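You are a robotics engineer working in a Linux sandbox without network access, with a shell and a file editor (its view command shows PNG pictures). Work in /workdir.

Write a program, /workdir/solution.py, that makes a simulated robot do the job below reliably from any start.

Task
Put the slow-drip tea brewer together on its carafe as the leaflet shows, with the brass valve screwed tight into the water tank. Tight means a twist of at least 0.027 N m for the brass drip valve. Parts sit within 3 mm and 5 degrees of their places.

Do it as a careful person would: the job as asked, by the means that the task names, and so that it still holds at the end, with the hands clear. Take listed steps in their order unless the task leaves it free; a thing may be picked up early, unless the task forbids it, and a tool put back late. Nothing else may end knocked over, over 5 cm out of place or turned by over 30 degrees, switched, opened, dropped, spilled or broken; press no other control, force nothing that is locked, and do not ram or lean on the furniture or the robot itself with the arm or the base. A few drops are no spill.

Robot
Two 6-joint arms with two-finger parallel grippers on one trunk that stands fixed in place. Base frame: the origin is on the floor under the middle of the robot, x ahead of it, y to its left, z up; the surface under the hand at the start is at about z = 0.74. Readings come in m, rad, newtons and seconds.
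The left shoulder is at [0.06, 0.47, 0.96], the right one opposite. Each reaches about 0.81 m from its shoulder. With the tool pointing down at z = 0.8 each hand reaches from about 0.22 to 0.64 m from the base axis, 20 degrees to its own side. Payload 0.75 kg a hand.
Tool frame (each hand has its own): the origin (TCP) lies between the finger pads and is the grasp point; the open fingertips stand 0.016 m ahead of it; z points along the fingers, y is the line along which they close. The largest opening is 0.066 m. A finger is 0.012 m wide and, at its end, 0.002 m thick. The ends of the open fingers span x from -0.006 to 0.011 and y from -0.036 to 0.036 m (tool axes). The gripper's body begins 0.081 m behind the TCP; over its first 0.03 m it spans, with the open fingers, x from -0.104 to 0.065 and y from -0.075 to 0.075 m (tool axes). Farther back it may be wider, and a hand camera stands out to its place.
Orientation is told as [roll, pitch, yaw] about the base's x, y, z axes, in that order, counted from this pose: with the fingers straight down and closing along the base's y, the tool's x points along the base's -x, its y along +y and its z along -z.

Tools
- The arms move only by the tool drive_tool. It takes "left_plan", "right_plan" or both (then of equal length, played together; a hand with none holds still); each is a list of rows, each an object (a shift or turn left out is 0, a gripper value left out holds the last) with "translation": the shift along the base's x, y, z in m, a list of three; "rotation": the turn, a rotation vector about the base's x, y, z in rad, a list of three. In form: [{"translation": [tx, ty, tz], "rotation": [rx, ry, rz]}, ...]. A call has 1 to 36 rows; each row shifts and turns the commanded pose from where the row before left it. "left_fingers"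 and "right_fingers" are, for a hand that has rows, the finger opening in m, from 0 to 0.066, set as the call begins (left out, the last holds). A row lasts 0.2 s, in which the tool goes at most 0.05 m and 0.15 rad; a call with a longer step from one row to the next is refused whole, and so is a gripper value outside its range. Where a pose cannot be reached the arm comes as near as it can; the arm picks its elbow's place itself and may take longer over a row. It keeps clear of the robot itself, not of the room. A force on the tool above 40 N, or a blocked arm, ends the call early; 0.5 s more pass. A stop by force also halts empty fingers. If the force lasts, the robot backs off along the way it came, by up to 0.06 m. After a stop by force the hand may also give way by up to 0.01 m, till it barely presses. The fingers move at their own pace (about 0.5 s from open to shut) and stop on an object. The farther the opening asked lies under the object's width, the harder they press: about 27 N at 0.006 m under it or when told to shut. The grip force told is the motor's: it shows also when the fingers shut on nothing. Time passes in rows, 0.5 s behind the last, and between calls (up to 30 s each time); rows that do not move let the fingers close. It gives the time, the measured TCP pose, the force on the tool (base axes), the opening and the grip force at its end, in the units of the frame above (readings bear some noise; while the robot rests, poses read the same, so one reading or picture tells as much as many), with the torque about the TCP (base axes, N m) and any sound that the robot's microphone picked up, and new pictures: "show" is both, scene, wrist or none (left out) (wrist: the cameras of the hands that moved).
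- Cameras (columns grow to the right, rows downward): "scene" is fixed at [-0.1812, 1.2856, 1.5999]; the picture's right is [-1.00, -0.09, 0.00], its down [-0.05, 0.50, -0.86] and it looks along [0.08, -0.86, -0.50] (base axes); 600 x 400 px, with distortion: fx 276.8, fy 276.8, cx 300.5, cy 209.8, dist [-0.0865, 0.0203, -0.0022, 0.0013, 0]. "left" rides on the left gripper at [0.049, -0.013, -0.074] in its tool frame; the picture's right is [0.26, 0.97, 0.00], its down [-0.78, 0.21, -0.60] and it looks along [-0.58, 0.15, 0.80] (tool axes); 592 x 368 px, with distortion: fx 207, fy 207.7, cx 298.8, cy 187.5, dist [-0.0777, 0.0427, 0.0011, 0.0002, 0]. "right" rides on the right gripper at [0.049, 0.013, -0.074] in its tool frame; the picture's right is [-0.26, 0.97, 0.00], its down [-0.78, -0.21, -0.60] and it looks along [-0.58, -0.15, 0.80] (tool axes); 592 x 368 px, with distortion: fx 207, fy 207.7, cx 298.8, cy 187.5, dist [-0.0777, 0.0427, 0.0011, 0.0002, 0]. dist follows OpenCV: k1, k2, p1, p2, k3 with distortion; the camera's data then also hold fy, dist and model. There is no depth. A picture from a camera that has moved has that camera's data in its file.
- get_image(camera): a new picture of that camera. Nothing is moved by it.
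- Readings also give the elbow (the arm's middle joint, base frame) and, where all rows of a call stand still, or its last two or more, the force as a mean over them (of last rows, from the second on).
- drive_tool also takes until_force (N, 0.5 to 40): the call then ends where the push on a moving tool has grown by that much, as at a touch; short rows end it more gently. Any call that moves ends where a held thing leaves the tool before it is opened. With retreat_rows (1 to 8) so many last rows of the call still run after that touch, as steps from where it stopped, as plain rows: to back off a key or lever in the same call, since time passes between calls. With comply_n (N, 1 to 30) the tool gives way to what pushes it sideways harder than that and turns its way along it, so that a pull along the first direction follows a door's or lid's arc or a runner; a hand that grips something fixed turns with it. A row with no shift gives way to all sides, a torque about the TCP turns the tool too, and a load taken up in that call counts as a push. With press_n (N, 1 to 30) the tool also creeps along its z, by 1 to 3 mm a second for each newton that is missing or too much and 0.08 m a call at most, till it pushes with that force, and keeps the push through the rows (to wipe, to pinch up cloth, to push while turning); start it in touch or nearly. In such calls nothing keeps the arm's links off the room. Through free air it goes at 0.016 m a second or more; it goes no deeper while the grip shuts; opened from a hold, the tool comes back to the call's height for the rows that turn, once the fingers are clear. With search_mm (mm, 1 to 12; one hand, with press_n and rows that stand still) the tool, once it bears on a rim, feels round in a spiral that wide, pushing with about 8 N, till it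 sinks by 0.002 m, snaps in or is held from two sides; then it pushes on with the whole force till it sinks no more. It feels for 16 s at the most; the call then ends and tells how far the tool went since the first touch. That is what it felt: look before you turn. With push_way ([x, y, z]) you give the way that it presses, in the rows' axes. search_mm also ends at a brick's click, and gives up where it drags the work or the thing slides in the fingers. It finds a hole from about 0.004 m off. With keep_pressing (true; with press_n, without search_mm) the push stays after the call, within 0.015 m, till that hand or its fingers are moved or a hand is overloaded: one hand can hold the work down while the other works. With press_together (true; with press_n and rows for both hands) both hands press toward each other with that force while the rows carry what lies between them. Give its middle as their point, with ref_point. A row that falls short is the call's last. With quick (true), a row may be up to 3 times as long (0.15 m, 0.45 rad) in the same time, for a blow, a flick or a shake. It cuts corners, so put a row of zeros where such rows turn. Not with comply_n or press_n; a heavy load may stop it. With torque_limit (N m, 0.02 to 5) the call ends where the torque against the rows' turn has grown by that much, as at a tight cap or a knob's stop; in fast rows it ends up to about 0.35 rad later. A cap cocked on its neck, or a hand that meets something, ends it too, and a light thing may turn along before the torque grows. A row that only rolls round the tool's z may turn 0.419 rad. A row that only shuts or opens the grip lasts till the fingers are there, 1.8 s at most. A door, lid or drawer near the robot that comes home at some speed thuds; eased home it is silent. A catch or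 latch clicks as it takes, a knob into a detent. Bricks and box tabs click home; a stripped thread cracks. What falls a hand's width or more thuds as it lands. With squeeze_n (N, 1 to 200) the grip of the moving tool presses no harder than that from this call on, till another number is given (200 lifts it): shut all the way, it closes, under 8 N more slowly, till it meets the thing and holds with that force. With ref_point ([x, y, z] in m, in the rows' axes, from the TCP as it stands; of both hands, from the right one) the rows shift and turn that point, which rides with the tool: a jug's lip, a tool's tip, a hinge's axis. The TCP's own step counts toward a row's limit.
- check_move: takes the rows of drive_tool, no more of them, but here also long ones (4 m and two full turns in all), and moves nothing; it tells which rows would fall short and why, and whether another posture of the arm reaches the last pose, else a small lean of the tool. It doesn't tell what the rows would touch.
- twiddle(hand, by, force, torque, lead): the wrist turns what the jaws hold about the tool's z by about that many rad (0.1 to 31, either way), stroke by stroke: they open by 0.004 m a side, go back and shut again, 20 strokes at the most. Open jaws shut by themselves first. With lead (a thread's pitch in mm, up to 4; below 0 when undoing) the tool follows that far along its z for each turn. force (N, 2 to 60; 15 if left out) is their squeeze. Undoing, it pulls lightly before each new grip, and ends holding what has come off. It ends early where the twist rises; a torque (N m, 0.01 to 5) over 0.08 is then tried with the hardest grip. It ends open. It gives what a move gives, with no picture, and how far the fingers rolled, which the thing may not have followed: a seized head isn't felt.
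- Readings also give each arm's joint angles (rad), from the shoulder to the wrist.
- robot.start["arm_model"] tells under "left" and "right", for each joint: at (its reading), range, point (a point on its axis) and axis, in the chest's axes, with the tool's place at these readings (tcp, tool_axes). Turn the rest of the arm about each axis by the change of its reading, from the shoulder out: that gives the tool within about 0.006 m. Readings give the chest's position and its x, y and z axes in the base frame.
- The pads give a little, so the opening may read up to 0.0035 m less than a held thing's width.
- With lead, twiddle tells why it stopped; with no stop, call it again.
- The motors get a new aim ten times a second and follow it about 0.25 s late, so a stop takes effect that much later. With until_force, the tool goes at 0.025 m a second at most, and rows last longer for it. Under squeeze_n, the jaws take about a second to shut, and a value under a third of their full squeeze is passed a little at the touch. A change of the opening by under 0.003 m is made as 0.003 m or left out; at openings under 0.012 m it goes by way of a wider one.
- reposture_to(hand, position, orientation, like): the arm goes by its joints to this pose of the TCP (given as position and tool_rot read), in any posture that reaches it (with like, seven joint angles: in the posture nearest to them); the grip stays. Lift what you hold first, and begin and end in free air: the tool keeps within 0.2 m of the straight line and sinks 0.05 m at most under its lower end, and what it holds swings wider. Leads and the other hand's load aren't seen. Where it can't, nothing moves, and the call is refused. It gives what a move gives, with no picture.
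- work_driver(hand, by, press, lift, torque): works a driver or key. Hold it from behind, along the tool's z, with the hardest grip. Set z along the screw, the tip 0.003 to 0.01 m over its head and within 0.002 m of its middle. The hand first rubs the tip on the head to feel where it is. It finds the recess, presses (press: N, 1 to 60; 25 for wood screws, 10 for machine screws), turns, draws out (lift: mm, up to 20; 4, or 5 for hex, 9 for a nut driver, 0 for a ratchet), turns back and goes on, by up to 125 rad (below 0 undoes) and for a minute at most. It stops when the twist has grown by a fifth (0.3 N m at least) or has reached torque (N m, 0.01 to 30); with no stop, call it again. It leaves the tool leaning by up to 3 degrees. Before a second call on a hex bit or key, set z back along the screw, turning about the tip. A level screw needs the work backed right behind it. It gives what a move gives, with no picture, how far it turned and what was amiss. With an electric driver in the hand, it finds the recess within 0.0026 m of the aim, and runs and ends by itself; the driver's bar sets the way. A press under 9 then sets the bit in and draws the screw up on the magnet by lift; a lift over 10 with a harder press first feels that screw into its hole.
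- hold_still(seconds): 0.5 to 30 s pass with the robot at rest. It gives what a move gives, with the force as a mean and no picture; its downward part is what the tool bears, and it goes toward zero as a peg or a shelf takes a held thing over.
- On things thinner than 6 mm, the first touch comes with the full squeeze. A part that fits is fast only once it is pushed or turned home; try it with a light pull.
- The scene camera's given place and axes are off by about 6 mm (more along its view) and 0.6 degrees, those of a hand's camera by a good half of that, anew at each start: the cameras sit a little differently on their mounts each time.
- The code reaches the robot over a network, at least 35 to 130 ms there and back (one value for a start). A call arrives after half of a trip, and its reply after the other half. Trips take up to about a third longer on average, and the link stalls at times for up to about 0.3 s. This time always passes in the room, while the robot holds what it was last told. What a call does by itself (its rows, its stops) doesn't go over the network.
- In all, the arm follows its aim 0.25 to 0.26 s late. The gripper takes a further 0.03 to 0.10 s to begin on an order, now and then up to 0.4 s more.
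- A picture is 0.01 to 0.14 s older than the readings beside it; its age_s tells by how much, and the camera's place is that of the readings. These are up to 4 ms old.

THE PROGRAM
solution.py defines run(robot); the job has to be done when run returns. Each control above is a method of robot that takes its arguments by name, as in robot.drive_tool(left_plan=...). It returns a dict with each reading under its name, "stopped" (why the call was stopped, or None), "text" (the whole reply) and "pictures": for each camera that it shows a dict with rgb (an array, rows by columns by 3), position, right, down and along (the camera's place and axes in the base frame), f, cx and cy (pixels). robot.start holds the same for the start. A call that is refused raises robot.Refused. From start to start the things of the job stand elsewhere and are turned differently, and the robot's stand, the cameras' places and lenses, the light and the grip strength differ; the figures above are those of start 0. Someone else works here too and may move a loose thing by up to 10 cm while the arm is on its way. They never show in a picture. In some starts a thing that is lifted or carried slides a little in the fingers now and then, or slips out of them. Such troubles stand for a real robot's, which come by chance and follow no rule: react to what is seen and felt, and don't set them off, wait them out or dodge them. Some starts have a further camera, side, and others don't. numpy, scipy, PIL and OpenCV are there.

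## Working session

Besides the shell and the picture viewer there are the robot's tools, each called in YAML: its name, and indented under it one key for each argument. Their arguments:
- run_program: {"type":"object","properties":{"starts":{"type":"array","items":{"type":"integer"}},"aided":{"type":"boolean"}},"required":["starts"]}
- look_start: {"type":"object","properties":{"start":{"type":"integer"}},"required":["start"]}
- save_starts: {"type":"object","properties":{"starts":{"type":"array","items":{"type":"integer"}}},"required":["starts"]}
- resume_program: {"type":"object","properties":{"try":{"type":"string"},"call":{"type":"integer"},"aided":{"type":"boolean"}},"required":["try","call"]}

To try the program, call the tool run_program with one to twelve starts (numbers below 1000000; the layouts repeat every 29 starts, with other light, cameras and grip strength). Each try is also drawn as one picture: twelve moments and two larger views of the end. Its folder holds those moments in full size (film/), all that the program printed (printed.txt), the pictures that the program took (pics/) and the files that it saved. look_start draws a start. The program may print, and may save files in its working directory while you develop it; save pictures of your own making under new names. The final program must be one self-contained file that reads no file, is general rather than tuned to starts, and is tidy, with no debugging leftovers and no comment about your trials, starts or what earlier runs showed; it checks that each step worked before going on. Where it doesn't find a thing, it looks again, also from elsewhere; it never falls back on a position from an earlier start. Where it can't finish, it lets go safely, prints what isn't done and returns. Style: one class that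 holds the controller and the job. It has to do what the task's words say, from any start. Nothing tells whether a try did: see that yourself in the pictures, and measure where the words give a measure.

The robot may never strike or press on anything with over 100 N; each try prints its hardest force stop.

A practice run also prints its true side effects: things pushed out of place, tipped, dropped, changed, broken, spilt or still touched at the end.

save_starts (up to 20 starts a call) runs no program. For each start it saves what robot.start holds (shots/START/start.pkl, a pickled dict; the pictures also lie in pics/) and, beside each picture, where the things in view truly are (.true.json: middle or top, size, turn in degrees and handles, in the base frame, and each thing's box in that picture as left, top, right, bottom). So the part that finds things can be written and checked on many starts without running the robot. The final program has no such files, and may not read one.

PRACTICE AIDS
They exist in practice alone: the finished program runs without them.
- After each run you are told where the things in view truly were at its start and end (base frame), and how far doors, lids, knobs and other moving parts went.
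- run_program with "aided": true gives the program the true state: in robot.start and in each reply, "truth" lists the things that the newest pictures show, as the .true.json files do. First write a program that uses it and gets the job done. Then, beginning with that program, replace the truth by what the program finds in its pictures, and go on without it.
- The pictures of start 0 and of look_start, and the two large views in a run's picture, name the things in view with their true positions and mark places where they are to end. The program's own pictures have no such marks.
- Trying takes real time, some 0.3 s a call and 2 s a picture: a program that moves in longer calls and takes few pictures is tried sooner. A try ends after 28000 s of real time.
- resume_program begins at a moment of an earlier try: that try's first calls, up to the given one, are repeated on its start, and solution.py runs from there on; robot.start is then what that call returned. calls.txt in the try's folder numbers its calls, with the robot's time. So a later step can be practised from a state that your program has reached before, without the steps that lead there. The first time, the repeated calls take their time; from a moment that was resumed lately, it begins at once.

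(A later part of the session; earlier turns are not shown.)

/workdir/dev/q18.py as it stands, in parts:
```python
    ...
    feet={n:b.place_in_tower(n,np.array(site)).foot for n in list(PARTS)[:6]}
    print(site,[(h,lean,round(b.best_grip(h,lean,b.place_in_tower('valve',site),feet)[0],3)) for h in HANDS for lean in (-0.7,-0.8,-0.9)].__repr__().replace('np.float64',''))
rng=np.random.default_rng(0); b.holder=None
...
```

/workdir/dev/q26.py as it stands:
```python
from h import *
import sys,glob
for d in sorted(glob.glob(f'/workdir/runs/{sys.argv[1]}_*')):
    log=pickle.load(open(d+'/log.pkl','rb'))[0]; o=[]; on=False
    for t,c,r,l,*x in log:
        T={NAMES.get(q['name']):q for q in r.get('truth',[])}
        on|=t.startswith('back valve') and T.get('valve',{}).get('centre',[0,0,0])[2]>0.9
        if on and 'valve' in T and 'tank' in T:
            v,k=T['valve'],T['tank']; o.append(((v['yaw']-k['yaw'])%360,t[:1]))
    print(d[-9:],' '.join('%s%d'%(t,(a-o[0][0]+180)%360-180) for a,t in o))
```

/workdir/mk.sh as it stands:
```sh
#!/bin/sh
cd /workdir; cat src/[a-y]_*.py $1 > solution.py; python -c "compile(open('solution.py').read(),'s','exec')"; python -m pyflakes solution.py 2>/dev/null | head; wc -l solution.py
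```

run_program:
  starts: [2015,176,177,178,179,180,181,182,183,184,185,188]
  aided: true

```text
start 2015: the program ran to its end; ended at 699 s after 474 calls; force stops 0; side effects: none; picture: runs/059_start2015/film.png
truly, at the start (base frame, m): glass carafe middle [0.321, 0.002, 0.784], turned -165.0 degrees; black collar middle [0.42, -0.124, 0.753], turned -37.0 degrees; short glass chamber middle [0.31, -0.348, 0.769], turned 34.0 degrees; steel flower basket middle [0.465, 0.367, 0.763], turned -145.0 degrees; copper shower plate middle [0.566, -0.098, 0.75], turned -88.0 degrees; blue-striped water tank middle [0.46, -0.312, 0.775], turned 95.0 degrees; bamboo lid middle [0.45, 0.238, 0.749], turned 166.0 degrees; brass drip valve middle [0.321, 0.173, 0.803], turned -87.0 degrees; bamboo valve holder middle [0.321, 0.173, 0.751], turned -87.0 degrees; leaflet middle [0.775, 0.061, 0.873], turned -83.0 degrees
truly, at the end (base frame, m): glass carafe middle [0.424, 0.228, 0.784], turned -137.0 degrees; black collar middle [0.436, 0.239, 0.831], turned -36.0 degrees; short glass chamber middle [0.436, 0.24, 0.861], turned 93.0 degrees; steel flower basket middle [0.435, 0.241, 0.881], turned 96.0 degrees; copper shower plate middle [0.436, 0.241, 0.907], turned -72.0 degrees; blue-striped water tank middle [0.435, 0.241, 0.943], turned -17.0 degrees; bamboo lid middle [0.436, 0.241, 0.98], turned 130.0 degrees; brass drip valve middle [0.435, 0.241, 0.963], turned -148.0 degrees
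The brewer is put together and its valve is tight.
aims 12 off [-0. -0.] [-0.  1.] [-1.  2.] [-0.  2.] [-1.  2.] [-1.  2.] [-0.  2.]

start 176: the program ran to its end; ended at 512 s after 334 calls; force stops 0; side effects: none; picture: runs/059_start176/film.png
truly, at the start (base frame, m): glass carafe middle [0.451, -0.157, 0.784], turned 41.0 degrees; black collar middle [0.485, 0.119, 0.753], turned -68.0 degrees; short glass chamber middle [0.401, -0.029, 0.769], turned -32.0 degrees; steel flower basket middle [0.605, 0.124, 0.763], turned -62.0 degrees; copper shower plate middle [0.407, -0.286, 0.75], turned 55.0 degrees; blue-striped water tank middle [0.664, -0.267, 0.775], turned 92.0 degrees; bamboo lid middle [0.548, 0.343, 0.749], turned 4.0 degrees; brass drip valve middle [0.559, 0.24, 0.803], turned -97.0 degrees; bamboo valve holder middle [0.559, 0.24, 0.751], turned -97.0 degrees
truly, at the end (base frame, m): glass carafe middle [0.373, 0.109, 0.784], turned 63.0 degrees; black collar middle [0.366, 0.094, 0.831], turned -133.0 degrees; short glass chamber middle [0.366, 0.095, 0.861], turned -10.0 degrees; steel flower basket middle [0.366, 0.094, 0.881], turned -81.0 degrees; copper shower plate middle [0.365, 0.094, 0.907], turned 131.0 degrees; blue-striped water tank middle [0.366, 0.094, 0.943], turned -32.0 degrees; bamboo lid middle [0.366, 0.094, 0.98], turned -6.0 degrees; brass drip valve middle [0.366, 0.094, 0.963], turned 69.0 degrees; pink-capped rose tube middle [0.234, 0.831, 0.798], turned 20.0 degrees; blue-capped pea flower tube middle [0.178, 0.831, 0.798], turned -25.0 degrees
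The brewer is put together and its valve is tight.
aims 8 off [ 0. -0.] [0. 1.] [ 0. -0.] [-1. -0.] [ 0. -0.] [ 0. -0.] [ 0. -0.]

start 177: the program ran to its end; ended at 537 s after 362 calls; force stops 0; side effects: none; picture: runs/059_start177/film.png
truly, at the start (base frame, m): glass carafe middle [0.484, -0.081, 0.784], turned -86.0 degrees; black collar middle [0.47, 0.347, 0.753], turned -63.0 degrees; short glass chamber middle [0.485, -0.357, 0.769], turned -111.0 degrees; steel flower basket middle [0.54, 0.076, 0.763], turned 160.0 degrees; copper shower plate middle [0.598, -0.186, 0.75], turned -162.0 degrees; blue-striped water tank middle [0.446, 0.062, 0.775], turned 162.0 degrees; bamboo lid middle [0.543, 0.222, 0.749], turned 22.0 degrees; brass drip valve middle [0.417, 0.158, 0.803], turned -78.0 degrees; bamboo valve holder middle [0.417, 0.158, 0.751], turned -78.0 degrees
truly, at the end (base frame, m): glass carafe middle [0.33, 0.046, 0.784], turned -66.0 degrees; black collar middle [0.323, 0.061, 0.831], turned -105.0 degrees; short glass chamber middle [0.323, 0.061, 0.861], turned -66.0 degrees; steel flower basket middle [0.323, 0.06, 0.881], turned 127.0 degrees; copper shower plate middle [0.322, 0.06, 0.907], turned -126.0 degrees; blue-striped water tank middle [0.322, 0.06, 0.943], turned -37.0 degrees; bamboo lid middle [0.323, 0.06, 0.98], turned -6.0 degrees; brass drip valve middle [0.322, 0.06, 0.963], turned 42.0 degrees
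the plate is not where it was; trying again
The brewer is put together and its valve is tight.
aims 8 off [-0. -0.] [-0. -0.] [-0. -1.] [-1. -1.] [-1. -1.] [-1. -1.] [-0. -1.]

start 178: the program ran to its end; ended at 597 s after 380 calls; force stops 0; side effects: none; picture: runs/059_start178/film.png
truly, at the start (base frame, m): glass carafe middle [0.425, 0.039, 0.784], turned -88.0 degrees; black collar middle [0.43, 0.211, 0.753], turned 9.0 degrees; short glass chamber middle [0.457, -0.274, 0.769], turned -82.0 degrees; steel flower basket middle [0.552, 0.11, 0.763], turned -57.0 degrees; copper shower plate middle [0.583, -0.129, 0.75], turned 13.0 degrees; blue-striped water tank middle [0.285, 0.15, 0.775], turned -129.0 degrees; bamboo lid middle [0.32, 0.291, 0.749], turned 166.0 degrees; brass drip valve middle [0.467, 0.297, 0.803], turned -94.0 degrees; bamboo valve holder middle [0.467, 0.297, 0.751], turned -94.0 degrees
truly, at the end (base frame, m): glass carafe middle [0.277, 0.021, 0.784], turned -103.0 degrees; black collar middle [0.281, 0.036, 0.831], turned -80.0 degrees; short glass chamber middle [0.28, 0.037, 0.861], turned -42.0 degrees; steel flower basket middle [0.28, 0.037, 0.881], turned -90.0 degrees; copper shower plate middle [0.281, 0.037, 0.907], turned 40.0 degrees; blue-striped water tank middle [0.281, 0.036, 0.943], turned 179.0 degrees; bamboo lid middle [0.281, 0.035, 0.98], turned 137.0 degrees; brass drip valve middle [0.281, 0.036, 0.963], turned -177.0 degrees; bamboo valve holder middle [0.467, 0.297, 0.751], turned -94.0 degrees
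the collar is not where it was; trying again
The brewer is put together and its valve is tight.
aims 9 off [ 0. -1.] [-1. -0.] [-1. -0.] [ 0. -0.] [ 0. -1.] [ 0. -1.] [ 0. -2.]

start 179: the program ran to its end; ended at 520 s after 359 calls; force stops 0; side effects: none; picture: runs/059_start179/film.png
truly, at the start (base frame, m): glass carafe middle [0.313, 0.006, 0.784], turned 69.0 degrees; black collar middle [0.415, 0.243, 0.753], turned 7.0 degrees; short glass chamber middle [0.487, 0.039, 0.769], turned 169.0 degrees; steel flower basket middle [0.593, 0.313, 0.763], turned -119.0 degrees; copper shower plate middle [0.442, -0.181, 0.75], turned -1.0 degrees; blue-striped water tank middle [0.581, -0.107, 0.775], turned 93.0 degrees; bamboo lid middle [0.418, 0.143, 0.749], turned 160.0 degrees; brass drip valve middle [0.289, 0.313, 0.803], turned -53.0 degrees; bamboo valve holder middle [0.289, 0.313, 0.751], turned -53.0 degrees; leaflet middle [0.761, 0.064, 0.873], turned -92.0 degrees
truly, at the end (base frame, m): glass carafe middle [0.283, 0.102, 0.784], turned 72.0 degrees; black collar middle [0.279, 0.086, 0.831], turned -4.0 degrees; short glass chamber middle [0.28, 0.085, 0.861], turned 153.0 degrees; steel flower basket middle [0.279, 0.086, 0.881], turned -167.0 degrees; copper shower plate middle [0.278, 0.086, 0.907], turned 24.0 degrees; blue-striped water tank middle [0.279, 0.086, 0.943], turned 81.0 degrees; bamboo lid middle [0.279, 0.086, 0.98], turned 106.0 degrees; brass drip valve middle [0.279, 0.086, 0.963], turned -123.0 degrees; bamboo valve holder middle [0.288, 0.313, 0.751], turned -53.0 degrees
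The brewer is put together and its valve is tight.
aims 8 off [ 1. -0.] [ 2. -1.] [ 1. -0.] [ 0. -0.] [ 1. -0.] [ 1. -0.] [ 1. -0.]

start 180: the program ran to its end; ended at 595 s after 409 calls; force stops 0; side effects: none; picture: runs/059_start180/film.png
truly, at the start (base frame, m): glass carafe middle [0.571, 0.313, 0.784], turned -36.0 degrees; black collar middle [0.405, 0.031, 0.753], turned -130.0 degrees; short glass chamber middle [0.597, 0.085, 0.769], turned 103.0 degrees; steel flower basket middle [0.347, 0.166, 0.763], turned 27.0 degrees; copper shower plate middle [0.544, -0.095, 0.75], turned 159.0 degrees; blue-striped water tank middle [0.497, 0.056, 0.775], turned 166.0 degrees; bamboo lid middle [0.417, 0.321, 0.749], turned 74.0 degrees; brass drip valve middle [0.309, 0.377, 0.803], turned -98.0 degrees; bamboo valve holder middle [0.309, 0.377, 0.751], turned -98.0 degrees
truly, at the end (base frame, m): glass carafe middle [0.551, 0.341, 0.784], turned -34.0 degrees; black collar middle [0.538, 0.35, 0.831], turned -144.0 degrees; short glass chamber middle [0.538, 0.349, 0.861], turned 123.0 degrees; steel flower basket middle [0.539, 0.35, 0.881], turned 58.0 degrees; copper shower plate middle [0.538, 0.35, 0.907], turned -160.0 degrees; blue-striped water tank middle [0.539, 0.35, 0.943], turned 144.0 degrees; bamboo lid middle [0.539, 0.351, 0.98], turned 148.0 degrees; brass drip valve middle [0.539, 0.35, 0.963], turned -145.0 degrees; bamboo valve holder middle [0.308, 0.377, 0.751], turned -98.0 degrees
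  call 147 drive_tool ['in row 5 (left hand): the held thing left the tool; ']
the basket has slipped out of the fingers; trying again
The brewer is put together and its valve is tight.
aims 9 off [ 1. -0.] [ 1. -1.] [ 2. -0.] [ 1. -0.] [ 2. -0.] [ 2. -0.] [2. 1.]

start 181: the program ran to its end; ended at 582 s after 374 calls; force stops 0; side effects: none; picture: runs/059_start181/film.png
truly, at the start (base frame, m): glass carafe middle [0.451, 0.217, 0.784], turned 109.0 degrees; black collar middle [0.406, 0.044, 0.753], turned 19.0 degrees; short glass chamber middle [0.475, -0.083, 0.769], turned 138.0 degrees; steel flower basket middle [0.66, 0.272, 0.763], turned 158.0 degrees; copper shower plate middle [0.445, -0.223, 0.75], turned -130.0 degrees; blue-striped water tank middle [0.647, -0.054, 0.775], turned -154.0 degrees; bamboo lid middle [0.371, 0.405, 0.749], turned -71.0 degrees; brass drip valve middle [0.558, 0.457, 0.803], turned -119.0 degrees; bamboo valve holder middle [0.558, 0.457, 0.751], turned -119.0 degrees
truly, at the end (base frame, m): glass carafe middle [0.365, 0.105, 0.784], turned 91.0 degrees; black collar middle [0.366, 0.087, 0.831], turned -90.0 degrees; short glass chamber middle [0.366, 0.087, 0.861], turned 156.0 degrees; steel flower basket middle [0.366, 0.088, 0.881], turned 124.0 degrees; copper shower plate middle [0.366, 0.089, 0.907], turned -67.0 degrees; blue-striped water tank middle [0.366, 0.089, 0.943], turned 169.0 degrees; bamboo lid middle [0.366, 0.088, 0.98], turned -97.0 degrees; brass drip valve middle [0.366, 0.089, 0.963], turned 129.0 degrees; bamboo valve holder middle [0.557, 0.457, 0.751], turned -120.0 degrees
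the lid is not where it was; trying again
The brewer is put together and its valve is tight.
aims 9 off [ 1. -2.] [ 1. -2.] [ 1. -1.] [1. 0.] [1. 0.] [1. 0.] [ 1. -1.]

start 182: the program ran to its end; ended at 632 s after 405 calls; force stops 0; side effects: none; picture: runs/059_start182/film.png
truly, at the start (base frame, m): glass carafe middle [0.731, 0.293, 0.784], turned 6.0 degrees; black collar middle [0.466, 0.149, 0.753], turned -111.0 degrees; short glass chamber middle [0.471, -0.179, 0.769], turned -85.0 degrees; steel flower basket middle [0.44, 0.029, 0.763], turned -8.0 degrees; copper shower plate middle [0.407, -0.051, 0.75], turned -7.0 degrees; blue-striped water tank middle [0.582, -0.343, 0.775], turned 119.0 degrees; bamboo lid middle [0.519, 0.256, 0.749], turned -44.0 degrees; brass drip valve middle [0.586, 0.382, 0.803], turned -83.0 degrees; bamboo valve holder middle [0.586, 0.382, 0.751], turned -83.0 degrees
truly, at the end (base frame, m): glass carafe middle [0.477, 0.292, 0.784], turned -36.0 degrees; black collar middle [0.464, 0.302, 0.831], turned -60.0 degrees; short glass chamber middle [0.464, 0.303, 0.861], turned -89.0 degrees; steel flower basket middle [0.464, 0.301, 0.881], turned 22.0 degrees; copper shower plate middle [0.464, 0.301, 0.907], turned 11.0 degrees; blue-striped water tank middle [0.464, 0.301, 0.943], turned -6.0 degrees; bamboo lid middle [0.464, 0.302, 0.98], turned 175.0 degrees; brass drip valve middle [0.464, 0.301, 0.963], turned 103.0 degrees
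The brewer is put together and its valve is tight.
aims 11 off [0. 0.] [0. 1.] [ 0. -1.] [ 0. -1.] [ 0. -1.] [ 0. -1.] [0. 0.]

start 183: the program ran to its end; ended at 540 s after 373 calls; force stops 0; side effects: none; picture: runs/059_start183/film.png
truly, at the start (base frame, m): glass carafe middle [0.319, -0.106, 0.784], turned -101.0 degrees; black collar middle [0.48, 0.226, 0.753], turned -6.0 degrees; short glass chamber middle [0.504, -0.258, 0.769], turned -136.0 degrees; steel flower basket middle [0.366, 0.106, 0.763], turned -76.0 degrees; copper shower plate middle [0.521, 0.08, 0.75], turned -96.0 degrees; blue-striped water tank middle [0.453, -0.028, 0.775], turned -6.0 degrees; bamboo lid middle [0.63, 0.115, 0.749], turned -166.0 degrees; brass drip valve middle [0.524, 0.311, 0.803], turned -122.0 degrees; bamboo valve holder middle [0.524, 0.311, 0.751], turned -122.0 degrees
truly, at the end (base frame, m): glass carafe middle [0.314, 0.095, 0.784], turned -88.0 degrees; black collar middle [0.314, 0.11, 0.831], turned 46.0 degrees; short glass chamber middle [0.314, 0.111, 0.861], turned -97.0 degrees; steel flower basket middle [0.314, 0.111, 0.881], turned -88.0 degrees; copper shower plate middle [0.314, 0.111, 0.907], turned -117.0 degrees; blue-striped water tank middle [0.314, 0.111, 0.943], turned -51.0 degrees; bamboo lid middle [0.313, 0.111, 0.98], turned 176.0 degrees; brass drip valve middle [0.314, 0.111, 0.963], turned 158.0 degrees
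the collar is not where it was; trying again
  call 265 drive_tool ['in row 5 (left hand): the held thing left the tool; ']
the valve has slipped out of the fingers; trying again
The brewer is put together and its valve is tight.
aims 11 off [ 1. -1.] [ 1. -0.] [ 1. -0.] [ 1. -0.] [ 1. -0.] [ 1. -0.] [-0. -0.]

start 184: the program ran to its end; ended at 549 s after 383 calls; force stops 0; side effects: none; picture: runs/059_start184/film.png
truly, at the start (base frame, m): glass carafe middle [0.57, 0.119, 0.784], turned -64.0 degrees; black collar middle [0.337, 0.198, 0.753], turned -63.0 degrees; short glass chamber middle [0.354, -0.075, 0.769], turned -107.0 degrees; steel flower basket middle [0.549, -0.027, 0.763], turned 110.0 degrees; copper shower plate middle [0.308, -0.175, 0.75], turned 3.0 degrees; blue-striped water tank middle [0.365, 0.04, 0.775], turned 28.0 degrees; bamboo lid middle [0.537, 0.379, 0.749], turned 70.0 degrees; brass drip valve middle [0.44, 0.32, 0.803], turned -53.0 degrees; bamboo valve holder middle [0.44, 0.32, 0.751], turned -53.0 degrees
truly, at the end (base frame, m): glass carafe middle [0.382, 0.153, 0.784], turned -74.0 degrees; black collar middle [0.378, 0.169, 0.831], turned -63.0 degrees; short glass chamber middle [0.378, 0.168, 0.861], turned -81.0 degrees; steel flower basket middle [0.378, 0.168, 0.881], turned 135.0 degrees; copper shower plate middle [0.378, 0.169, 0.907], turned 26.0 degrees; blue-striped water tank middle [0.378, 0.168, 0.943], turned 46.0 degrees; bamboo lid middle [0.378, 0.167, 0.98], turned 37.0 degrees; brass drip valve middle [0.378, 0.168, 0.963], turned -107.0 degrees; bamboo valve holder middle [0.441, 0.32, 0.751], turned -53.0 degrees
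The brewer is put together and its valve is tight.
aims 9 off [1. 0.] [ 1. -1.] [ 1. -1.] [1. 0.] [ 1. -1.] [ 1. -1.] [ 1. -2.]

start 185: the program ran to its end; ended at 557 s after 355 calls; force stops 0; side effects: none; picture: runs/059_start185/film.png
truly, at the start (base frame, m): glass carafe middle [0.563, 0.041, 0.784], turned -33.0 degrees; black collar middle [0.548, 0.19, 0.753], turned 8.0 degrees; short glass chamber middle [0.453, -0.156, 0.769], turned -109.0 degrees; steel flower basket middle [0.429, 0.13, 0.763], turned 84.0 degrees; copper shower plate middle [0.457, -0.27, 0.75], turned -158.0 degrees; blue-striped water tank middle [0.566, -0.238, 0.775], turned 28.0 degrees; bamboo lid middle [0.401, -0.033, 0.749], turned 145.0 degrees; brass drip valve middle [0.526, 0.327, 0.803], turned -82.0 degrees; bamboo valve holder middle [0.526, 0.327, 0.751], turned -82.0 degrees
truly, at the end (base frame, m): glass carafe middle [0.319, 0.033, 0.784], turned -52.0 degrees; black collar middle [0.309, 0.045, 0.831], turned -23.0 degrees; short glass chamber middle [0.308, 0.045, 0.861], turned -89.0 degrees; steel flower basket middle [0.309, 0.046, 0.881], turned 14.0 degrees; copper shower plate middle [0.308, 0.046, 0.907], turned -122.0 degrees; blue-striped water tank middle [0.309, 0.046, 0.943], turned -67.0 degrees; bamboo lid middle [0.308, 0.046, 0.98], turned 116.0 degrees; brass drip valve middle [0.309, 0.046, 0.963], turned 93.0 degrees
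the chamber is not where it was; trying again
The brewer is put together and its valve is tight.
aims 9 off [ 0. -1.] [-1. -1.] [ 0. -0.] [-1. -0.] [ 0. -0.] [ 0. -0.] [-1. -0.]

start 188: the program ran to its end; ended at 705 s after 461 calls; force stops 0; side effects: none; picture: runs/059_start188/film.png
truly, at the start (base frame, m): glass carafe middle [0.321, 0.002, 0.784], turned -165.0 degrees; black collar middle [0.42, -0.124, 0.753], turned -37.0 degrees; short glass chamber middle [0.31, -0.349, 0.769], turned 34.0 degrees; steel flower basket middle [0.466, 0.367, 0.763], turned -145.0 degrees; copper shower plate middle [0.566, -0.098, 0.75], turned -88.0 degrees; blue-striped water tank middle [0.46, -0.312, 0.775], turned 95.0 degrees; bamboo lid middle [0.45, 0.238, 0.749], turned 166.0 degrees; brass drip valve middle [0.321, 0.173, 0.803], turned -87.0 degrees; bamboo valve holder middle [0.321, 0.173, 0.751], turned -87.0 degrees
truly, at the end (base frame, m): glass carafe middle [0.426, 0.229, 0.784], turned -134.0 degrees; black collar middle [0.438, 0.241, 0.831], turned 32.0 degrees; short glass chamber middle [0.437, 0.241, 0.861], turned 94.0 degrees; steel flower basket middle [0.436, 0.241, 0.881], turned 93.0 degrees; copper shower plate middle [0.435, 0.241, 0.907], turned -75.0 degrees; blue-striped water tank middle [0.436, 0.241, 0.943], turned -27.0 degrees; bamboo lid middle [0.437, 0.242, 0.98], turned 162.0 degrees; brass drip valve middle [0.436, 0.241, 0.963], turned 93.0 degrees
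  call 428 drive_tool ['in row 6 (left hand): the held thing left the tool; ']
the lid has slipped out of the fingers; trying again
The brewer is put together and its valve is tight.
aims 12 off [1. 0.] [-0.  0.] [-1.  0.] [-2.  0.] [-1.  0.] [-1.  0.] [-0.  1.]
```

```bash
cd /workdir; ./mk.sh; rm -rf src_060; cp -r src src_060; cp solution.py solution_060.py.bak; grep -n "pickle\|open(\|\"truth\"" solution.py; cd dev; timeout 300 python q26.py 059; cd ..; for d in runs/059_*; do echo $d $(grep -h "stroke" $d/say.txt | sed -E 's/ moves.*//; s/np.float64//; s/ +stroke//; s/([0-9]\.[0-9]{2})[0-9]+/\1/' | tail -n +3 | tr '\n' ';'); done
```

```text
1560 solution.py
_start176 b0 k0 k73 k147 k1 k1 k0 k1 p1 p1 a1 n1 b1
_start177 b0 k0 k74 k147 k1 k2 k1 k1 p1 p1 a1 n1 b1
_start178 b0 k0 k73 k152 k1 k0 k1 p1 p1 a1 n1 b0
_start179 b0 k0 k69 k140 k1 k1 k1 p1 p1 a1 n1 b1
_start180 b0 k0 k75 k154 k-1 k0 k-1 k0 k0 p0 p0 a0 n0 b0
_start181 b0 k0 k76 k149 k0 k0 k0 p0 s0 s0 s0 s0 s0 p0 p0 a0 n0 b0
_start182 b0 k0 k74 k150 k0 k0 k0 k0 p0 p0 a0 n0 b0
_start183 b0 k0 k72 k147 k1 k0 p0 p0 a0 n0 b0
_start184 b0 k0 k72 k145 k0 k0 k0 k0 p0 p0 a0 n0 b0
_start185 b0 k0 k76 k155 k0 k1 k0 p0 p0 a0 n0 b1
_start188 b0 k0 k73 k149 k1 k2 k0 k0 p0 p0 s0 s0 p0 p0 a0 n0 b0
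start2015 b0 k0 k77 k150 k0 k-1 k-1 k-1 k-1 k-1 p-1 p-1 a-1 n-1 b-1
runs/059_start176 4 ((4.99), False) Mz (0.08, 0.6); 8 ((0.23), True) Mz (-0.05, 3.2); 7 ((0.69), False) Mz (0.15, 5.8);
runs/059_start177 4 ((5.02), False) Mz (0.08, -0.3); 8 ((0.03), True) Mz (-0.05, 0.6); 7 ((0.71), False) Mz (0.1, 19.8);
runs/059_start178 4 ((2.72), True) Mz (-0.07, 6.6); 7 ((0.67), False) Mz (0.14, 10.5);
runs/059_start179 4 ((2.55), True) Mz (-0.04, -0.3); 7 ((0.73), False) Mz (0.12, 11.8);
runs/059_start180 4 ((2.98), True) Mz (-0.1, 9.2); 7 ((0.64), False) Mz (0.06, 21.4);
runs/059_start181 4 ((3.15), True) Mz (-0.11, 1.1); 7 ((0.71), False) Mz (0.12, 5.8);
runs/059_start182 4 ((4.97), False) Mz (0.11, 11.8); 8 ((0.13), True) Mz (-0.05, -3.6); 7 ((0.67), False) Mz (0.12, 8.3);
runs/059_start183 4 ((2.70), True) Mz (-0.07, 4.2); 7 ((0.70), False) Mz (0.12, 14.0);
runs/059_start184 4 ((2.57), True) Mz (-0.03, -4.7); 7 ((0.72), False) Mz (0.07, 11.7);
runs/059_start185 4 ((4.93), False) Mz (0.07, 1.5); 8 ((0.02), True) Mz (-0.07, 7.0); 7 ((0.62), False) Mz (0.1, 11.7);
runs/059_start188 4 ((4.98), False) Mz (0.09, 1.4); 8 ((0.03), True) Mz (-0.06, -0.5); 7 ((0.68), False) Mz (0.13, 13.3);
runs/059_start2015 4 ((4.99), False) Mz (0.03, 5.4); 8 ((0.18), True) Mz (-0.08, 0.1); 7 ((0.69), False) Mz (0.11, 9.4);
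```

run_program:
  starts: [2024,2025,2026,2027,2028,2029,2030,2031,2032,2033,2034,2035]
  aided: false

```text
start 2024: the program ran to its end; ended at 485 s after 309 calls; force stops 0; side effects: none; picture: runs/060_start2024/film.png
truly, at the start (base frame, m): glass carafe middle [0.466, 0.179, 0.784], turned -61.0 degrees; black collar middle [0.367, 0.469, 0.753], turned -71.0 degrees; short glass chamber middle [0.303, 0.014, 0.769], turned 20.0 degrees; steel flower basket middle [0.394, 0.361, 0.763], turned 150.0 degrees; copper shower plate middle [0.5, -0.041, 0.75], turned -107.0 degrees; blue-striped water tank middle [0.594, 0.041, 0.775], turned 74.0 degrees; bamboo lid middle [0.577, 0.343, 0.749], turned -83.0 degrees; brass drip valve middle [0.348, 0.256, 0.803], turned -103.0 degrees; bamboo valve holder middle [0.348, 0.256, 0.751], turned -103.0 degrees
truly, at the end (base frame, m): glass carafe middle [0.466, 0.179, 0.784], turned -61.0 degrees; black collar middle [0.459, 0.193, 0.831], turned -70.0 degrees; short glass chamber middle [0.458, 0.194, 0.861], turned 43.0 degrees; steel flower basket middle [0.459, 0.193, 0.881], turned 129.0 degrees; copper shower plate middle [0.459, 0.192, 0.907], turned -100.0 degrees; blue-striped water tank middle [0.459, 0.193, 0.943], turned -66.0 degrees; bamboo lid middle [0.459, 0.193, 0.98], turned -96.0 degrees; brass drip valve middle [0.459, 0.193, 0.963], turned 143.0 degrees; bamboo valve holder middle [0.348, 0.256, 0.751], turned -103.0 degrees
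The brewer is put together and its valve is tight.

start 2025: the program ran to its end; ended at 621 s after 402 calls; force stops 0; side effects: none; picture: runs/060_start2025/film.png
truly, at the start (base frame, m): glass carafe middle [0.418, -0.345, 0.784], turned 11.0 degrees; black collar middle [0.323, -0.146, 0.753], turned 129.0 degrees; short glass chamber middle [0.479, 0.014, 0.769], turned -159.0 degrees; steel flower basket middle [0.317, 0.026, 0.763], turned -34.0 degrees; copper shower plate middle [0.547, -0.35, 0.75], turned -58.0 degrees; blue-striped water tank middle [0.417, -0.129, 0.775], turned -15.0 degrees; bamboo lid middle [0.467, 0.309, 0.749], turned 9.0 degrees; brass drip valve middle [0.333, 0.158, 0.803], turned -112.0 degrees; bamboo valve holder middle [0.333, 0.158, 0.751], turned -112.0 degrees; leaflet middle [0.762, -0.173, 0.873], turned -92.0 degrees
truly, at the end (base frame, m): glass carafe middle [0.459, 0.264, 0.784], turned 12.0 degrees; black collar middle [0.443, 0.26, 0.831], turned 158.0 degrees; short glass chamber middle [0.442, 0.26, 0.861], turned -142.0 degrees; steel flower basket middle [0.442, 0.261, 0.881], turned -9.0 degrees; copper shower plate middle [0.442, 0.261, 0.907], turned -45.0 degrees; blue-striped water tank middle [0.442, 0.26, 0.943], turned -66.0 degrees; bamboo lid middle [0.442, 0.261, 0.98], turned 0.0 degrees; brass drip valve middle [0.442, 0.26, 0.963], turned -174.0 degrees
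The brewer is put together and its valve is tight.

start 2026: the program ran to its end; ended at 611 s after 404 calls; force stops 3, the hardest at 57 N; side effects: none; picture: runs/060_start2026/film.png
truly, at the start (base frame, m): glass carafe middle [0.567, 0.05, 0.784], turned 145.0 degrees; black collar middle [0.359, 0.016, 0.753], turned 169.0 degrees; short glass chamber middle [0.368, 0.179, 0.769], turned -160.0 degrees; steel flower basket middle [0.533, 0.267, 0.763], turned -24.0 degrees; copper shower plate middle [0.439, -0.178, 0.75], turned 37.0 degrees; blue-striped water tank middle [0.669, -0.116, 0.775], turned 40.0 degrees; bamboo lid middle [0.645, 0.426, 0.749], turned -38.0 degrees; brass drip valve middle [0.562, 0.41, 0.803], turned -90.0 degrees
truly, at the end (base frame, m): glass carafe middle [0.352, 0.166, 0.784], turned 142.0 degrees; black collar middle [0.366, 0.156, 0.831], turned -162.0 degrees; short glass chamber middle [0.365, 0.155, 0.861], turned -162.0 degrees; steel flower basket middle [0.365, 0.155, 0.881], turned -53.0 degrees; copper shower plate middle [0.364, 0.155, 0.907], turned 50.0 degrees; blue-striped water tank middle [0.364, 0.156, 0.943], turned 35.0 degrees; bamboo lid middle [0.363, 0.156, 0.98], turned -97.0 degrees; brass drip valve middle [0.364, 0.156, 0.963], turned -164.0 degrees; bamboo valve holder middle [0.561, 0.41, 0.751], turned -90.0 degrees
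the right hand is stopped on its way; trying again
The brewer is put together and its valve is tight.

start 2027: the program ran to its end; ended at 494 s after 314 calls; force stops 0; side effects: none; picture: runs/060_start2027/film.png
truly, at the start (base frame, m): glass carafe middle [0.454, -0.026, 0.784], turned 35.0 degrees; black collar middle [0.542, 0.176, 0.753], turned 161.0 degrees; short glass chamber middle [0.325, -0.332, 0.769], turned -94.0 degrees; steel flower basket middle [0.454, -0.144, 0.763], turned -7.0 degrees; copper shower plate middle [0.607, -0.192, 0.75], turned 67.0 degrees; blue-striped water tank middle [0.357, -0.178, 0.775], turned 45.0 degrees; bamboo lid middle [0.631, 0.312, 0.749], turned 22.0 degrees; brass drip valve middle [0.337, 0.222, 0.803], turned -93.0 degrees; bamboo valve holder middle [0.337, 0.222, 0.751], turned -93.0 degrees
truly, at the end (base frame, m): glass carafe middle [0.331, 0.072, 0.784], turned 51.0 degrees; black collar middle [0.322, 0.059, 0.831], turned 135.0 degrees; short glass chamber middle [0.322, 0.059, 0.861], turned -102.0 degrees; steel flower basket middle [0.321, 0.06, 0.881], turned 10.0 degrees; copper shower plate middle [0.32, 0.06, 0.907], turned 100.0 degrees; blue-striped water tank middle [0.32, 0.06, 0.943], turned -4.0 degrees; bamboo lid middle [0.321, 0.059, 0.98], turned -20.0 degrees; brass drip valve middle [0.32, 0.06, 0.963], turned -179.0 degrees; pink-capped rose tube middle [0.184, 0.831, 0.798], turned 20.0 degrees; blue-capped pea flower tube middle [0.128, 0.831, 0.798], turned -25.0 degrees
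The brewer is put together and its valve is tight.

start 2028: the program ran to its end; ended at 584 s after 390 calls; force stops 0; side effects: none; picture: runs/060_start2028/film.png
truly, at the start (base frame, m): glass carafe middle [0.596, -0.085, 0.784], turned 98.0 degrees; black collar middle [0.407, 0.216, 0.753], turned 92.0 degrees; short glass chamber middle [0.352, 0.118, 0.769], turned -18.0 degrees; steel flower basket middle [0.705, 0.26, 0.763], turned -55.0 degrees; copper shower plate middle [0.527, 0.139, 0.75], turned 41.0 degrees; blue-striped water tank middle [0.423, -0.281, 0.775], turned 42.0 degrees; bamboo lid middle [0.527, 0.253, 0.749], turned -73.0 degrees; brass drip valve middle [0.512, 0.4, 0.803], turned -81.0 degrees; bamboo valve holder middle [0.512, 0.4, 0.751], turned -81.0 degrees
truly, at the end (base frame, m): glass carafe middle [0.349, 0.107, 0.784], turned 127.0 degrees; black collar middle [0.359, 0.094, 0.831], turned -31.0 degrees; short glass chamber middle [0.359, 0.094, 0.861], turned -19.0 degrees; steel flower basket middle [0.36, 0.095, 0.881], turned -80.0 degrees; copper shower plate middle [0.36, 0.095, 0.907], turned -19.0 degrees; blue-striped water tank middle [0.359, 0.095, 0.943], turned 77.0 degrees; bamboo lid middle [0.359, 0.095, 0.98], turned -101.0 degrees; brass drip valve middle [0.359, 0.095, 0.963], turned -165.0 degrees; bamboo valve holder middle [0.511, 0.4, 0.751], turned -81.0 degrees
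the carafe is not where it was set down; trying again
The brewer is put together and its valve is tight.

start 2029: the program ran to its end; ended at 518 s after 334 calls; force stops 0; side effects: none; picture: runs/060_start2029/film.png
truly, at the start (base frame, m): glass carafe middle [0.585, -0.141, 0.784], turned 61.0 degrees; black collar middle [0.421, -0.009, 0.753], turned 159.0 degrees; short glass chamber middle [0.315, -0.136, 0.769], turned 115.0 degrees; steel flower basket middle [0.569, 0.322, 0.763], turned 44.0 degrees; copper shower plate middle [0.417, -0.118, 0.75], turned 94.0 degrees; blue-striped water tank middle [0.478, -0.267, 0.775], turned 92.0 degrees; bamboo lid middle [0.565, 0.114, 0.749], turned 0.0 degrees; brass drip valve middle [0.468, 0.282, 0.803], turned -126.0 degrees; bamboo valve holder middle [0.468, 0.282, 0.751], turned -126.0 degrees
truly, at the end (base frame, m): glass carafe middle [0.316, 0.131, 0.784], turned 104.0 degrees; black collar middle [0.32, 0.115, 0.831], turned 154.0 degrees; short glass chamber middle [0.32, 0.115, 0.861], turned 130.0 degrees; steel flower basket middle [0.321, 0.116, 0.881], turned 2.0 degrees; copper shower plate middle [0.321, 0.115, 0.907], turned 113.0 degrees; blue-striped water tank middle [0.322, 0.116, 0.943], turned 119.0 degrees; bamboo lid middle [0.323, 0.116, 0.98], turned -26.0 degrees; brass drip valve middle [0.322, 0.116, 0.963], turned 156.0 degrees; pink-capped rose tube middle [0.184, 0.831, 0.798], turned 20.0 degrees; blue-capped pea flower tube middle [0.128, 0.831, 0.798], turned -25.0 degrees
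the carafe has slipped out of the fingers; trying again
The brewer is put together and its valve is tight.

start 2030: the program ran to its end; ended at 634 s after 413 calls; force stops 0; side effects: none; picture: runs/060_start2030/film.png
truly, at the start (base frame, m): glass carafe middle [0.555, 0.169, 0.784], turned -106.0 degrees; black collar middle [0.411, 0.217, 0.753], turned -151.0 degrees; short glass chamber middle [0.583, 0.038, 0.769], turned 36.0 degrees; steel flower basket middle [0.52, 0.415, 0.763], turned -77.0 degrees; copper shower plate middle [0.292, -0.128, 0.75], turned -135.0 degrees; blue-striped water tank middle [0.343, -0.025, 0.775], turned 90.0 degrees; bamboo lid middle [0.289, 0.131, 0.749], turned -120.0 degrees; brass drip valve middle [0.314, 0.324, 0.803], turned -59.0 degrees; bamboo valve holder middle [0.314, 0.324, 0.751], turned -59.0 degrees
truly, at the end (base frame, m): glass carafe middle [0.477, 0.304, 0.784], turned -96.0 degrees; black collar middle [0.479, 0.321, 0.831], turned -47.0 degrees; short glass chamber middle [0.48, 0.322, 0.861], turned 56.0 degrees; steel flower basket middle [0.479, 0.321, 0.881], turned -112.0 degrees; copper shower plate middle [0.479, 0.321, 0.907], turned -92.0 degrees; blue-striped water tank middle [0.479, 0.321, 0.943], turned 24.0 degrees; bamboo lid middle [0.479, 0.32, 0.98], turned -83.0 degrees; brass drip valve middle [0.479, 0.321, 0.963], turned -137.0 degrees; bamboo valve holder middle [0.313, 0.324, 0.751], turned -59.0 degrees
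the chamber has slipped out of the fingers; trying again
the valve has slipped out of the fingers; trying again
The brewer is put together and its valve is tight.

start 2031: the program ran to its end; ended at 586 s after 386 calls; force stops 0; side effects: none; picture: runs/060_start2031/film.png
truly, at the start (base frame, m): glass carafe middle [0.467, 0.003, 0.784], turned -154.0 degrees; black collar middle [0.329, 0.117, 0.753], turned 15.0 degrees; short glass chamber middle [0.554, -0.357, 0.769], turned -103.0 degrees; steel flower basket middle [0.326, -0.142, 0.763], turned 138.0 degrees; copper shower plate middle [0.458, -0.24, 0.75], turned 141.0 degrees; blue-striped water tank middle [0.587, -0.19, 0.775], turned 87.0 degrees; bamboo lid middle [0.547, 0.181, 0.749], turned -65.0 degrees; brass drip valve middle [0.387, 0.248, 0.803], turned -110.0 degrees; bamboo valve holder middle [0.387, 0.248, 0.751], turned -110.0 degrees
truly, at the end (base frame, m): glass carafe middle [0.307, 0.055, 0.784], turned -170.0 degrees; black collar middle [0.324, 0.056, 0.831], turned -62.0 degrees; short glass chamber middle [0.324, 0.057, 0.861], turned -54.0 degrees; steel flower basket middle [0.324, 0.057, 0.881], turned 150.0 degrees; copper shower plate middle [0.323, 0.058, 0.907], turned 174.0 degrees; blue-striped water tank middle [0.324, 0.057, 0.943], turned 80.0 degrees; bamboo lid middle [0.324, 0.058, 0.98], turned -91.0 degrees; brass drip valve middle [0.324, 0.057, 0.963], turned -176.0 degrees
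the carafe has slipped out of the fingers; trying again
The brewer is put together and its valve is tight.

start 2032: the program ran to its end; ended at 528 s after 356 calls; force stops 0; side effects: none; picture: runs/060_start2032/film.png
truly, at the start (base frame, m): glass carafe middle [0.451, -0.157, 0.784], turned 41.0 degrees; black collar middle [0.485, 0.119, 0.753], turned -68.0 degrees; short glass chamber middle [0.401, -0.029, 0.769], turned -32.0 degrees; steel flower basket middle [0.605, 0.124, 0.763], turned -62.0 degrees; copper shower plate middle [0.407, -0.286, 0.75], turned 55.0 degrees; blue-striped water tank middle [0.664, -0.267, 0.775], turned 92.0 degrees; bamboo lid middle [0.548, 0.343, 0.749], turned 4.0 degrees; brass drip valve middle [0.559, 0.24, 0.803], turned -97.0 degrees
truly, at the end (base frame, m): glass carafe middle [0.371, 0.108, 0.784], turned 65.0 degrees; black collar middle [0.365, 0.093, 0.831], turned -134.0 degrees; short glass chamber middle [0.365, 0.093, 0.861], turned -49.0 degrees; steel flower basket middle [0.365, 0.093, 0.881], turned -82.0 degrees; copper shower plate middle [0.364, 0.093, 0.907], turned 130.0 degrees; blue-striped water tank middle [0.365, 0.093, 0.943], turned 93.0 degrees; bamboo lid middle [0.364, 0.093, 0.98], turned -6.0 degrees; brass drip valve middle [0.365, 0.093, 0.963], turned -166.0 degrees; pink-capped rose tube middle [0.234, 0.831, 0.798], turned 20.0 degrees; blue-capped pea flower tube middle [0.178, 0.831, 0.798], turned -25.0 degrees
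The brewer is put together and its valve is tight.

start 2033: the program ran to its end; ended at 543 s after 359 calls; force stops 0; side effects: none; picture: runs/060_start2033/film.png
truly, at the start (base frame, m): glass carafe middle [0.484, -0.081, 0.784], turned -86.0 degrees; black collar middle [0.47, 0.347, 0.753], turned -63.0 degrees; short glass chamber middle [0.485, -0.357, 0.769], turned -111.0 degrees; steel flower basket middle [0.54, 0.076, 0.763], turned 160.0 degrees; copper shower plate middle [0.598, -0.186, 0.75], turned -162.0 degrees; blue-striped water tank middle [0.446, 0.062, 0.775], turned 162.0 degrees; bamboo lid middle [0.543, 0.222, 0.749], turned 22.0 degrees; brass drip valve middle [0.417, 0.157, 0.803], turned -78.0 degrees; bamboo valve holder middle [0.417, 0.157, 0.751], turned -78.0 degrees
truly, at the end (base frame, m): glass carafe middle [0.338, 0.054, 0.784], turned -34.0 degrees; black collar middle [0.324, 0.064, 0.831], turned -104.0 degrees; short glass chamber middle [0.324, 0.063, 0.861], turned -61.0 degrees; steel flower basket middle [0.324, 0.063, 0.881], turned 133.0 degrees; copper shower plate middle [0.324, 0.062, 0.907], turned -118.0 degrees; blue-striped water tank middle [0.324, 0.062, 0.943], turned 86.0 degrees; bamboo lid middle [0.324, 0.063, 0.98], turned -5.0 degrees; brass drip valve middle [0.324, 0.062, 0.963], turned 164.0 degrees
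the carafe has slipped out of the fingers; trying again
The brewer is put together and its valve is tight.

start 2034: the program ran to its end; ended at 583 s after 386 calls; force stops 0; side effects: none; picture: runs/060_start2034/film.png
truly, at the start (base frame, m): glass carafe middle [0.425, 0.039, 0.784], turned -88.0 degrees; black collar middle [0.43, 0.211, 0.753], turned 9.0 degrees; short glass chamber middle [0.457, -0.274, 0.769], turned -82.0 degrees; steel flower basket middle [0.552, 0.11, 0.763], turned -57.0 degrees; copper shower plate middle [0.583, -0.129, 0.75], turned 13.0 degrees; blue-striped water tank middle [0.285, 0.151, 0.775], turned -129.0 degrees; bamboo lid middle [0.32, 0.291, 0.749], turned 166.0 degrees; brass drip valve middle [0.467, 0.297, 0.803], turned -94.0 degrees; bamboo valve holder middle [0.467, 0.297, 0.751], turned -94.0 degrees
truly, at the end (base frame, m): glass carafe middle [0.277, 0.022, 0.784], turned -102.0 degrees; black collar middle [0.281, 0.039, 0.831], turned 16.0 degrees; short glass chamber middle [0.281, 0.039, 0.861], turned 42.0 degrees; steel flower basket middle [0.28, 0.039, 0.881], turned -89.0 degrees; copper shower plate middle [0.279, 0.039, 0.907], turned 36.0 degrees; blue-striped water tank middle [0.28, 0.038, 0.943], turned 175.0 degrees; bamboo lid middle [0.281, 0.039, 0.98], turned 138.0 degrees; brass drip valve middle [0.28, 0.038, 0.963], turned 179.0 degrees
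the chamber has slipped out of the fingers; trying again
The brewer is put together and its valve is tight.

start 2035: the program ran to its end; ended at 543 s after 364 calls; force stops 0; side effects: none; picture: runs/060_start2035/film.png
truly, at the start (base frame, m): glass carafe middle [0.313, 0.006, 0.784], turned 69.0 degrees; black collar middle [0.415, 0.243, 0.753], turned 7.0 degrees; short glass chamber middle [0.487, 0.039, 0.769], turned 169.0 degrees; steel flower basket middle [0.593, 0.313, 0.763], turned -119.0 degrees; copper shower plate middle [0.442, -0.181, 0.75], turned -1.0 degrees; blue-striped water tank middle [0.581, -0.107, 0.775], turned 93.0 degrees; bamboo lid middle [0.418, 0.143, 0.749], turned 160.0 degrees; brass drip valve middle [0.289, 0.313, 0.803], turned -53.0 degrees; bamboo valve holder middle [0.289, 0.313, 0.751], turned -53.0 degrees
truly, at the end (base frame, m): glass carafe middle [0.285, 0.1, 0.784], turned 72.0 degrees; black collar middle [0.28, 0.083, 0.831], turned -4.0 degrees; short glass chamber middle [0.28, 0.083, 0.861], turned 152.0 degrees; steel flower basket middle [0.28, 0.082, 0.881], turned -166.0 degrees; copper shower plate middle [0.279, 0.083, 0.907], turned 26.0 degrees; blue-striped water tank middle [0.28, 0.083, 0.943], turned 84.0 degrees; bamboo lid middle [0.28, 0.084, 0.98], turned 106.0 degrees; brass drip valve middle [0.28, 0.083, 0.963], turned -122.0 degrees; bamboo valve holder middle [0.289, 0.313, 0.751], turned -53.0 degrees
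The brewer is put together and its valve is tight.
```

```bash
cd /workdir; cat runs/060_start2026/printed.txt; grep -n -B4 -A3 "reposture" runs/060_start2026/calls.txt | sed -n 1,70p; ls runs/060_start2026/film; ls runs/060_start2026/pics | grep png | tr '\n' ' '
```

```text
the right hand is stopped on its way; trying again
The brewer is put together and its valve is tight.
1:1 0.8 s reposture_to
2:2 1.6 s reposture_to
3-3 6.6 s drive_tool
4-4 10.7 s drive_tool
5-5 11.5 s drive_tool
--
101-101 158.6 s drive_tool
102-102 160.5 s drive_tool
103-103 162.2 s drive_tool
104-104 163.2 s drive_tool
105:105 164.1 s reposture_to
106-106 165.7 s drive_tool
107:107 166.5 s reposture_to
108-108 168.3 s drive_tool
109:109 169.1 s reposture_to
110-110 170.7 s drive_tool
111-111 171.5 s drive_tool
112-112 171.6 s get_image
--
125-125 184.8 s drive_tool
126-126 185.6 s drive_tool
127-127 185.7 s get_image
128-128 191.3 s drive_tool
129:129 192.1 s reposture_to
130-130 197.3 s drive_tool
131-131 198.1 s drive_tool
132-132 198.2 s get_image
--
359-359 543.4 s drive_tool
360-360 544.8 s drive_tool
361-361 546.0 s drive_tool
362-362 547.4 s drive_tool
363:363 548.3 s reposture_to
364-364 553.8 s drive_tool
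365-365 554.6 s drive_tool
366-366 554.7 s get_image
00_0s.png
01_26s.png
02_55s.png
03_81s.png
04_141s.png
05_181s.png
06_214s.png
07_266s.png
08_329s.png
09_411s.png
10_513s.png
11_611s.png
000_left.png 000_right.png 000_scene.png 000_side.png 007_left.png 011_left.png 014_left.png 018_left.png 021_left.png 025_left.png 028_left.png 032_left.png 035_left.png 039_left.png 044_right.png 047_right.png 051_right.png 054_right.png 058_right.png 061_right.png 065_right.png 069_right.png 072_right.png 076_right.png 081_left.png 084_left.png 091_left.png 095_left.png 108_left.png 113_right.png 116_right.png 131_right.png 135_right.png 147_right.png 153_left.png 156_left.png 166_left.png 170_left.png 177_left.png 181_left.png 184_left.png 187_left.png 195_left.png 199_left.png 208_left.png 211_left.png 214_left.png 222_left.png 226_left.png 233_left.png 236_left.png 239_left.png 246_left.png 250_left.png 259_left.png 263_right.png 267_right.png 273_right.png 277_right.png 286_right.png 290_left.png 293_left.png 301_left.png 305_left.png 310_left.png 315_right.png 318_right.png 324_right.png 329_right.png 336_right.png 340_left.png 344_left.png 350_left.png 357_left.png 362_left.png 366_left.png 379_left.png 393_left.png 406_left.png 419_left.png 423_left.png 426_left.png 434_left.png 438_left.png 445_left.png 
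```

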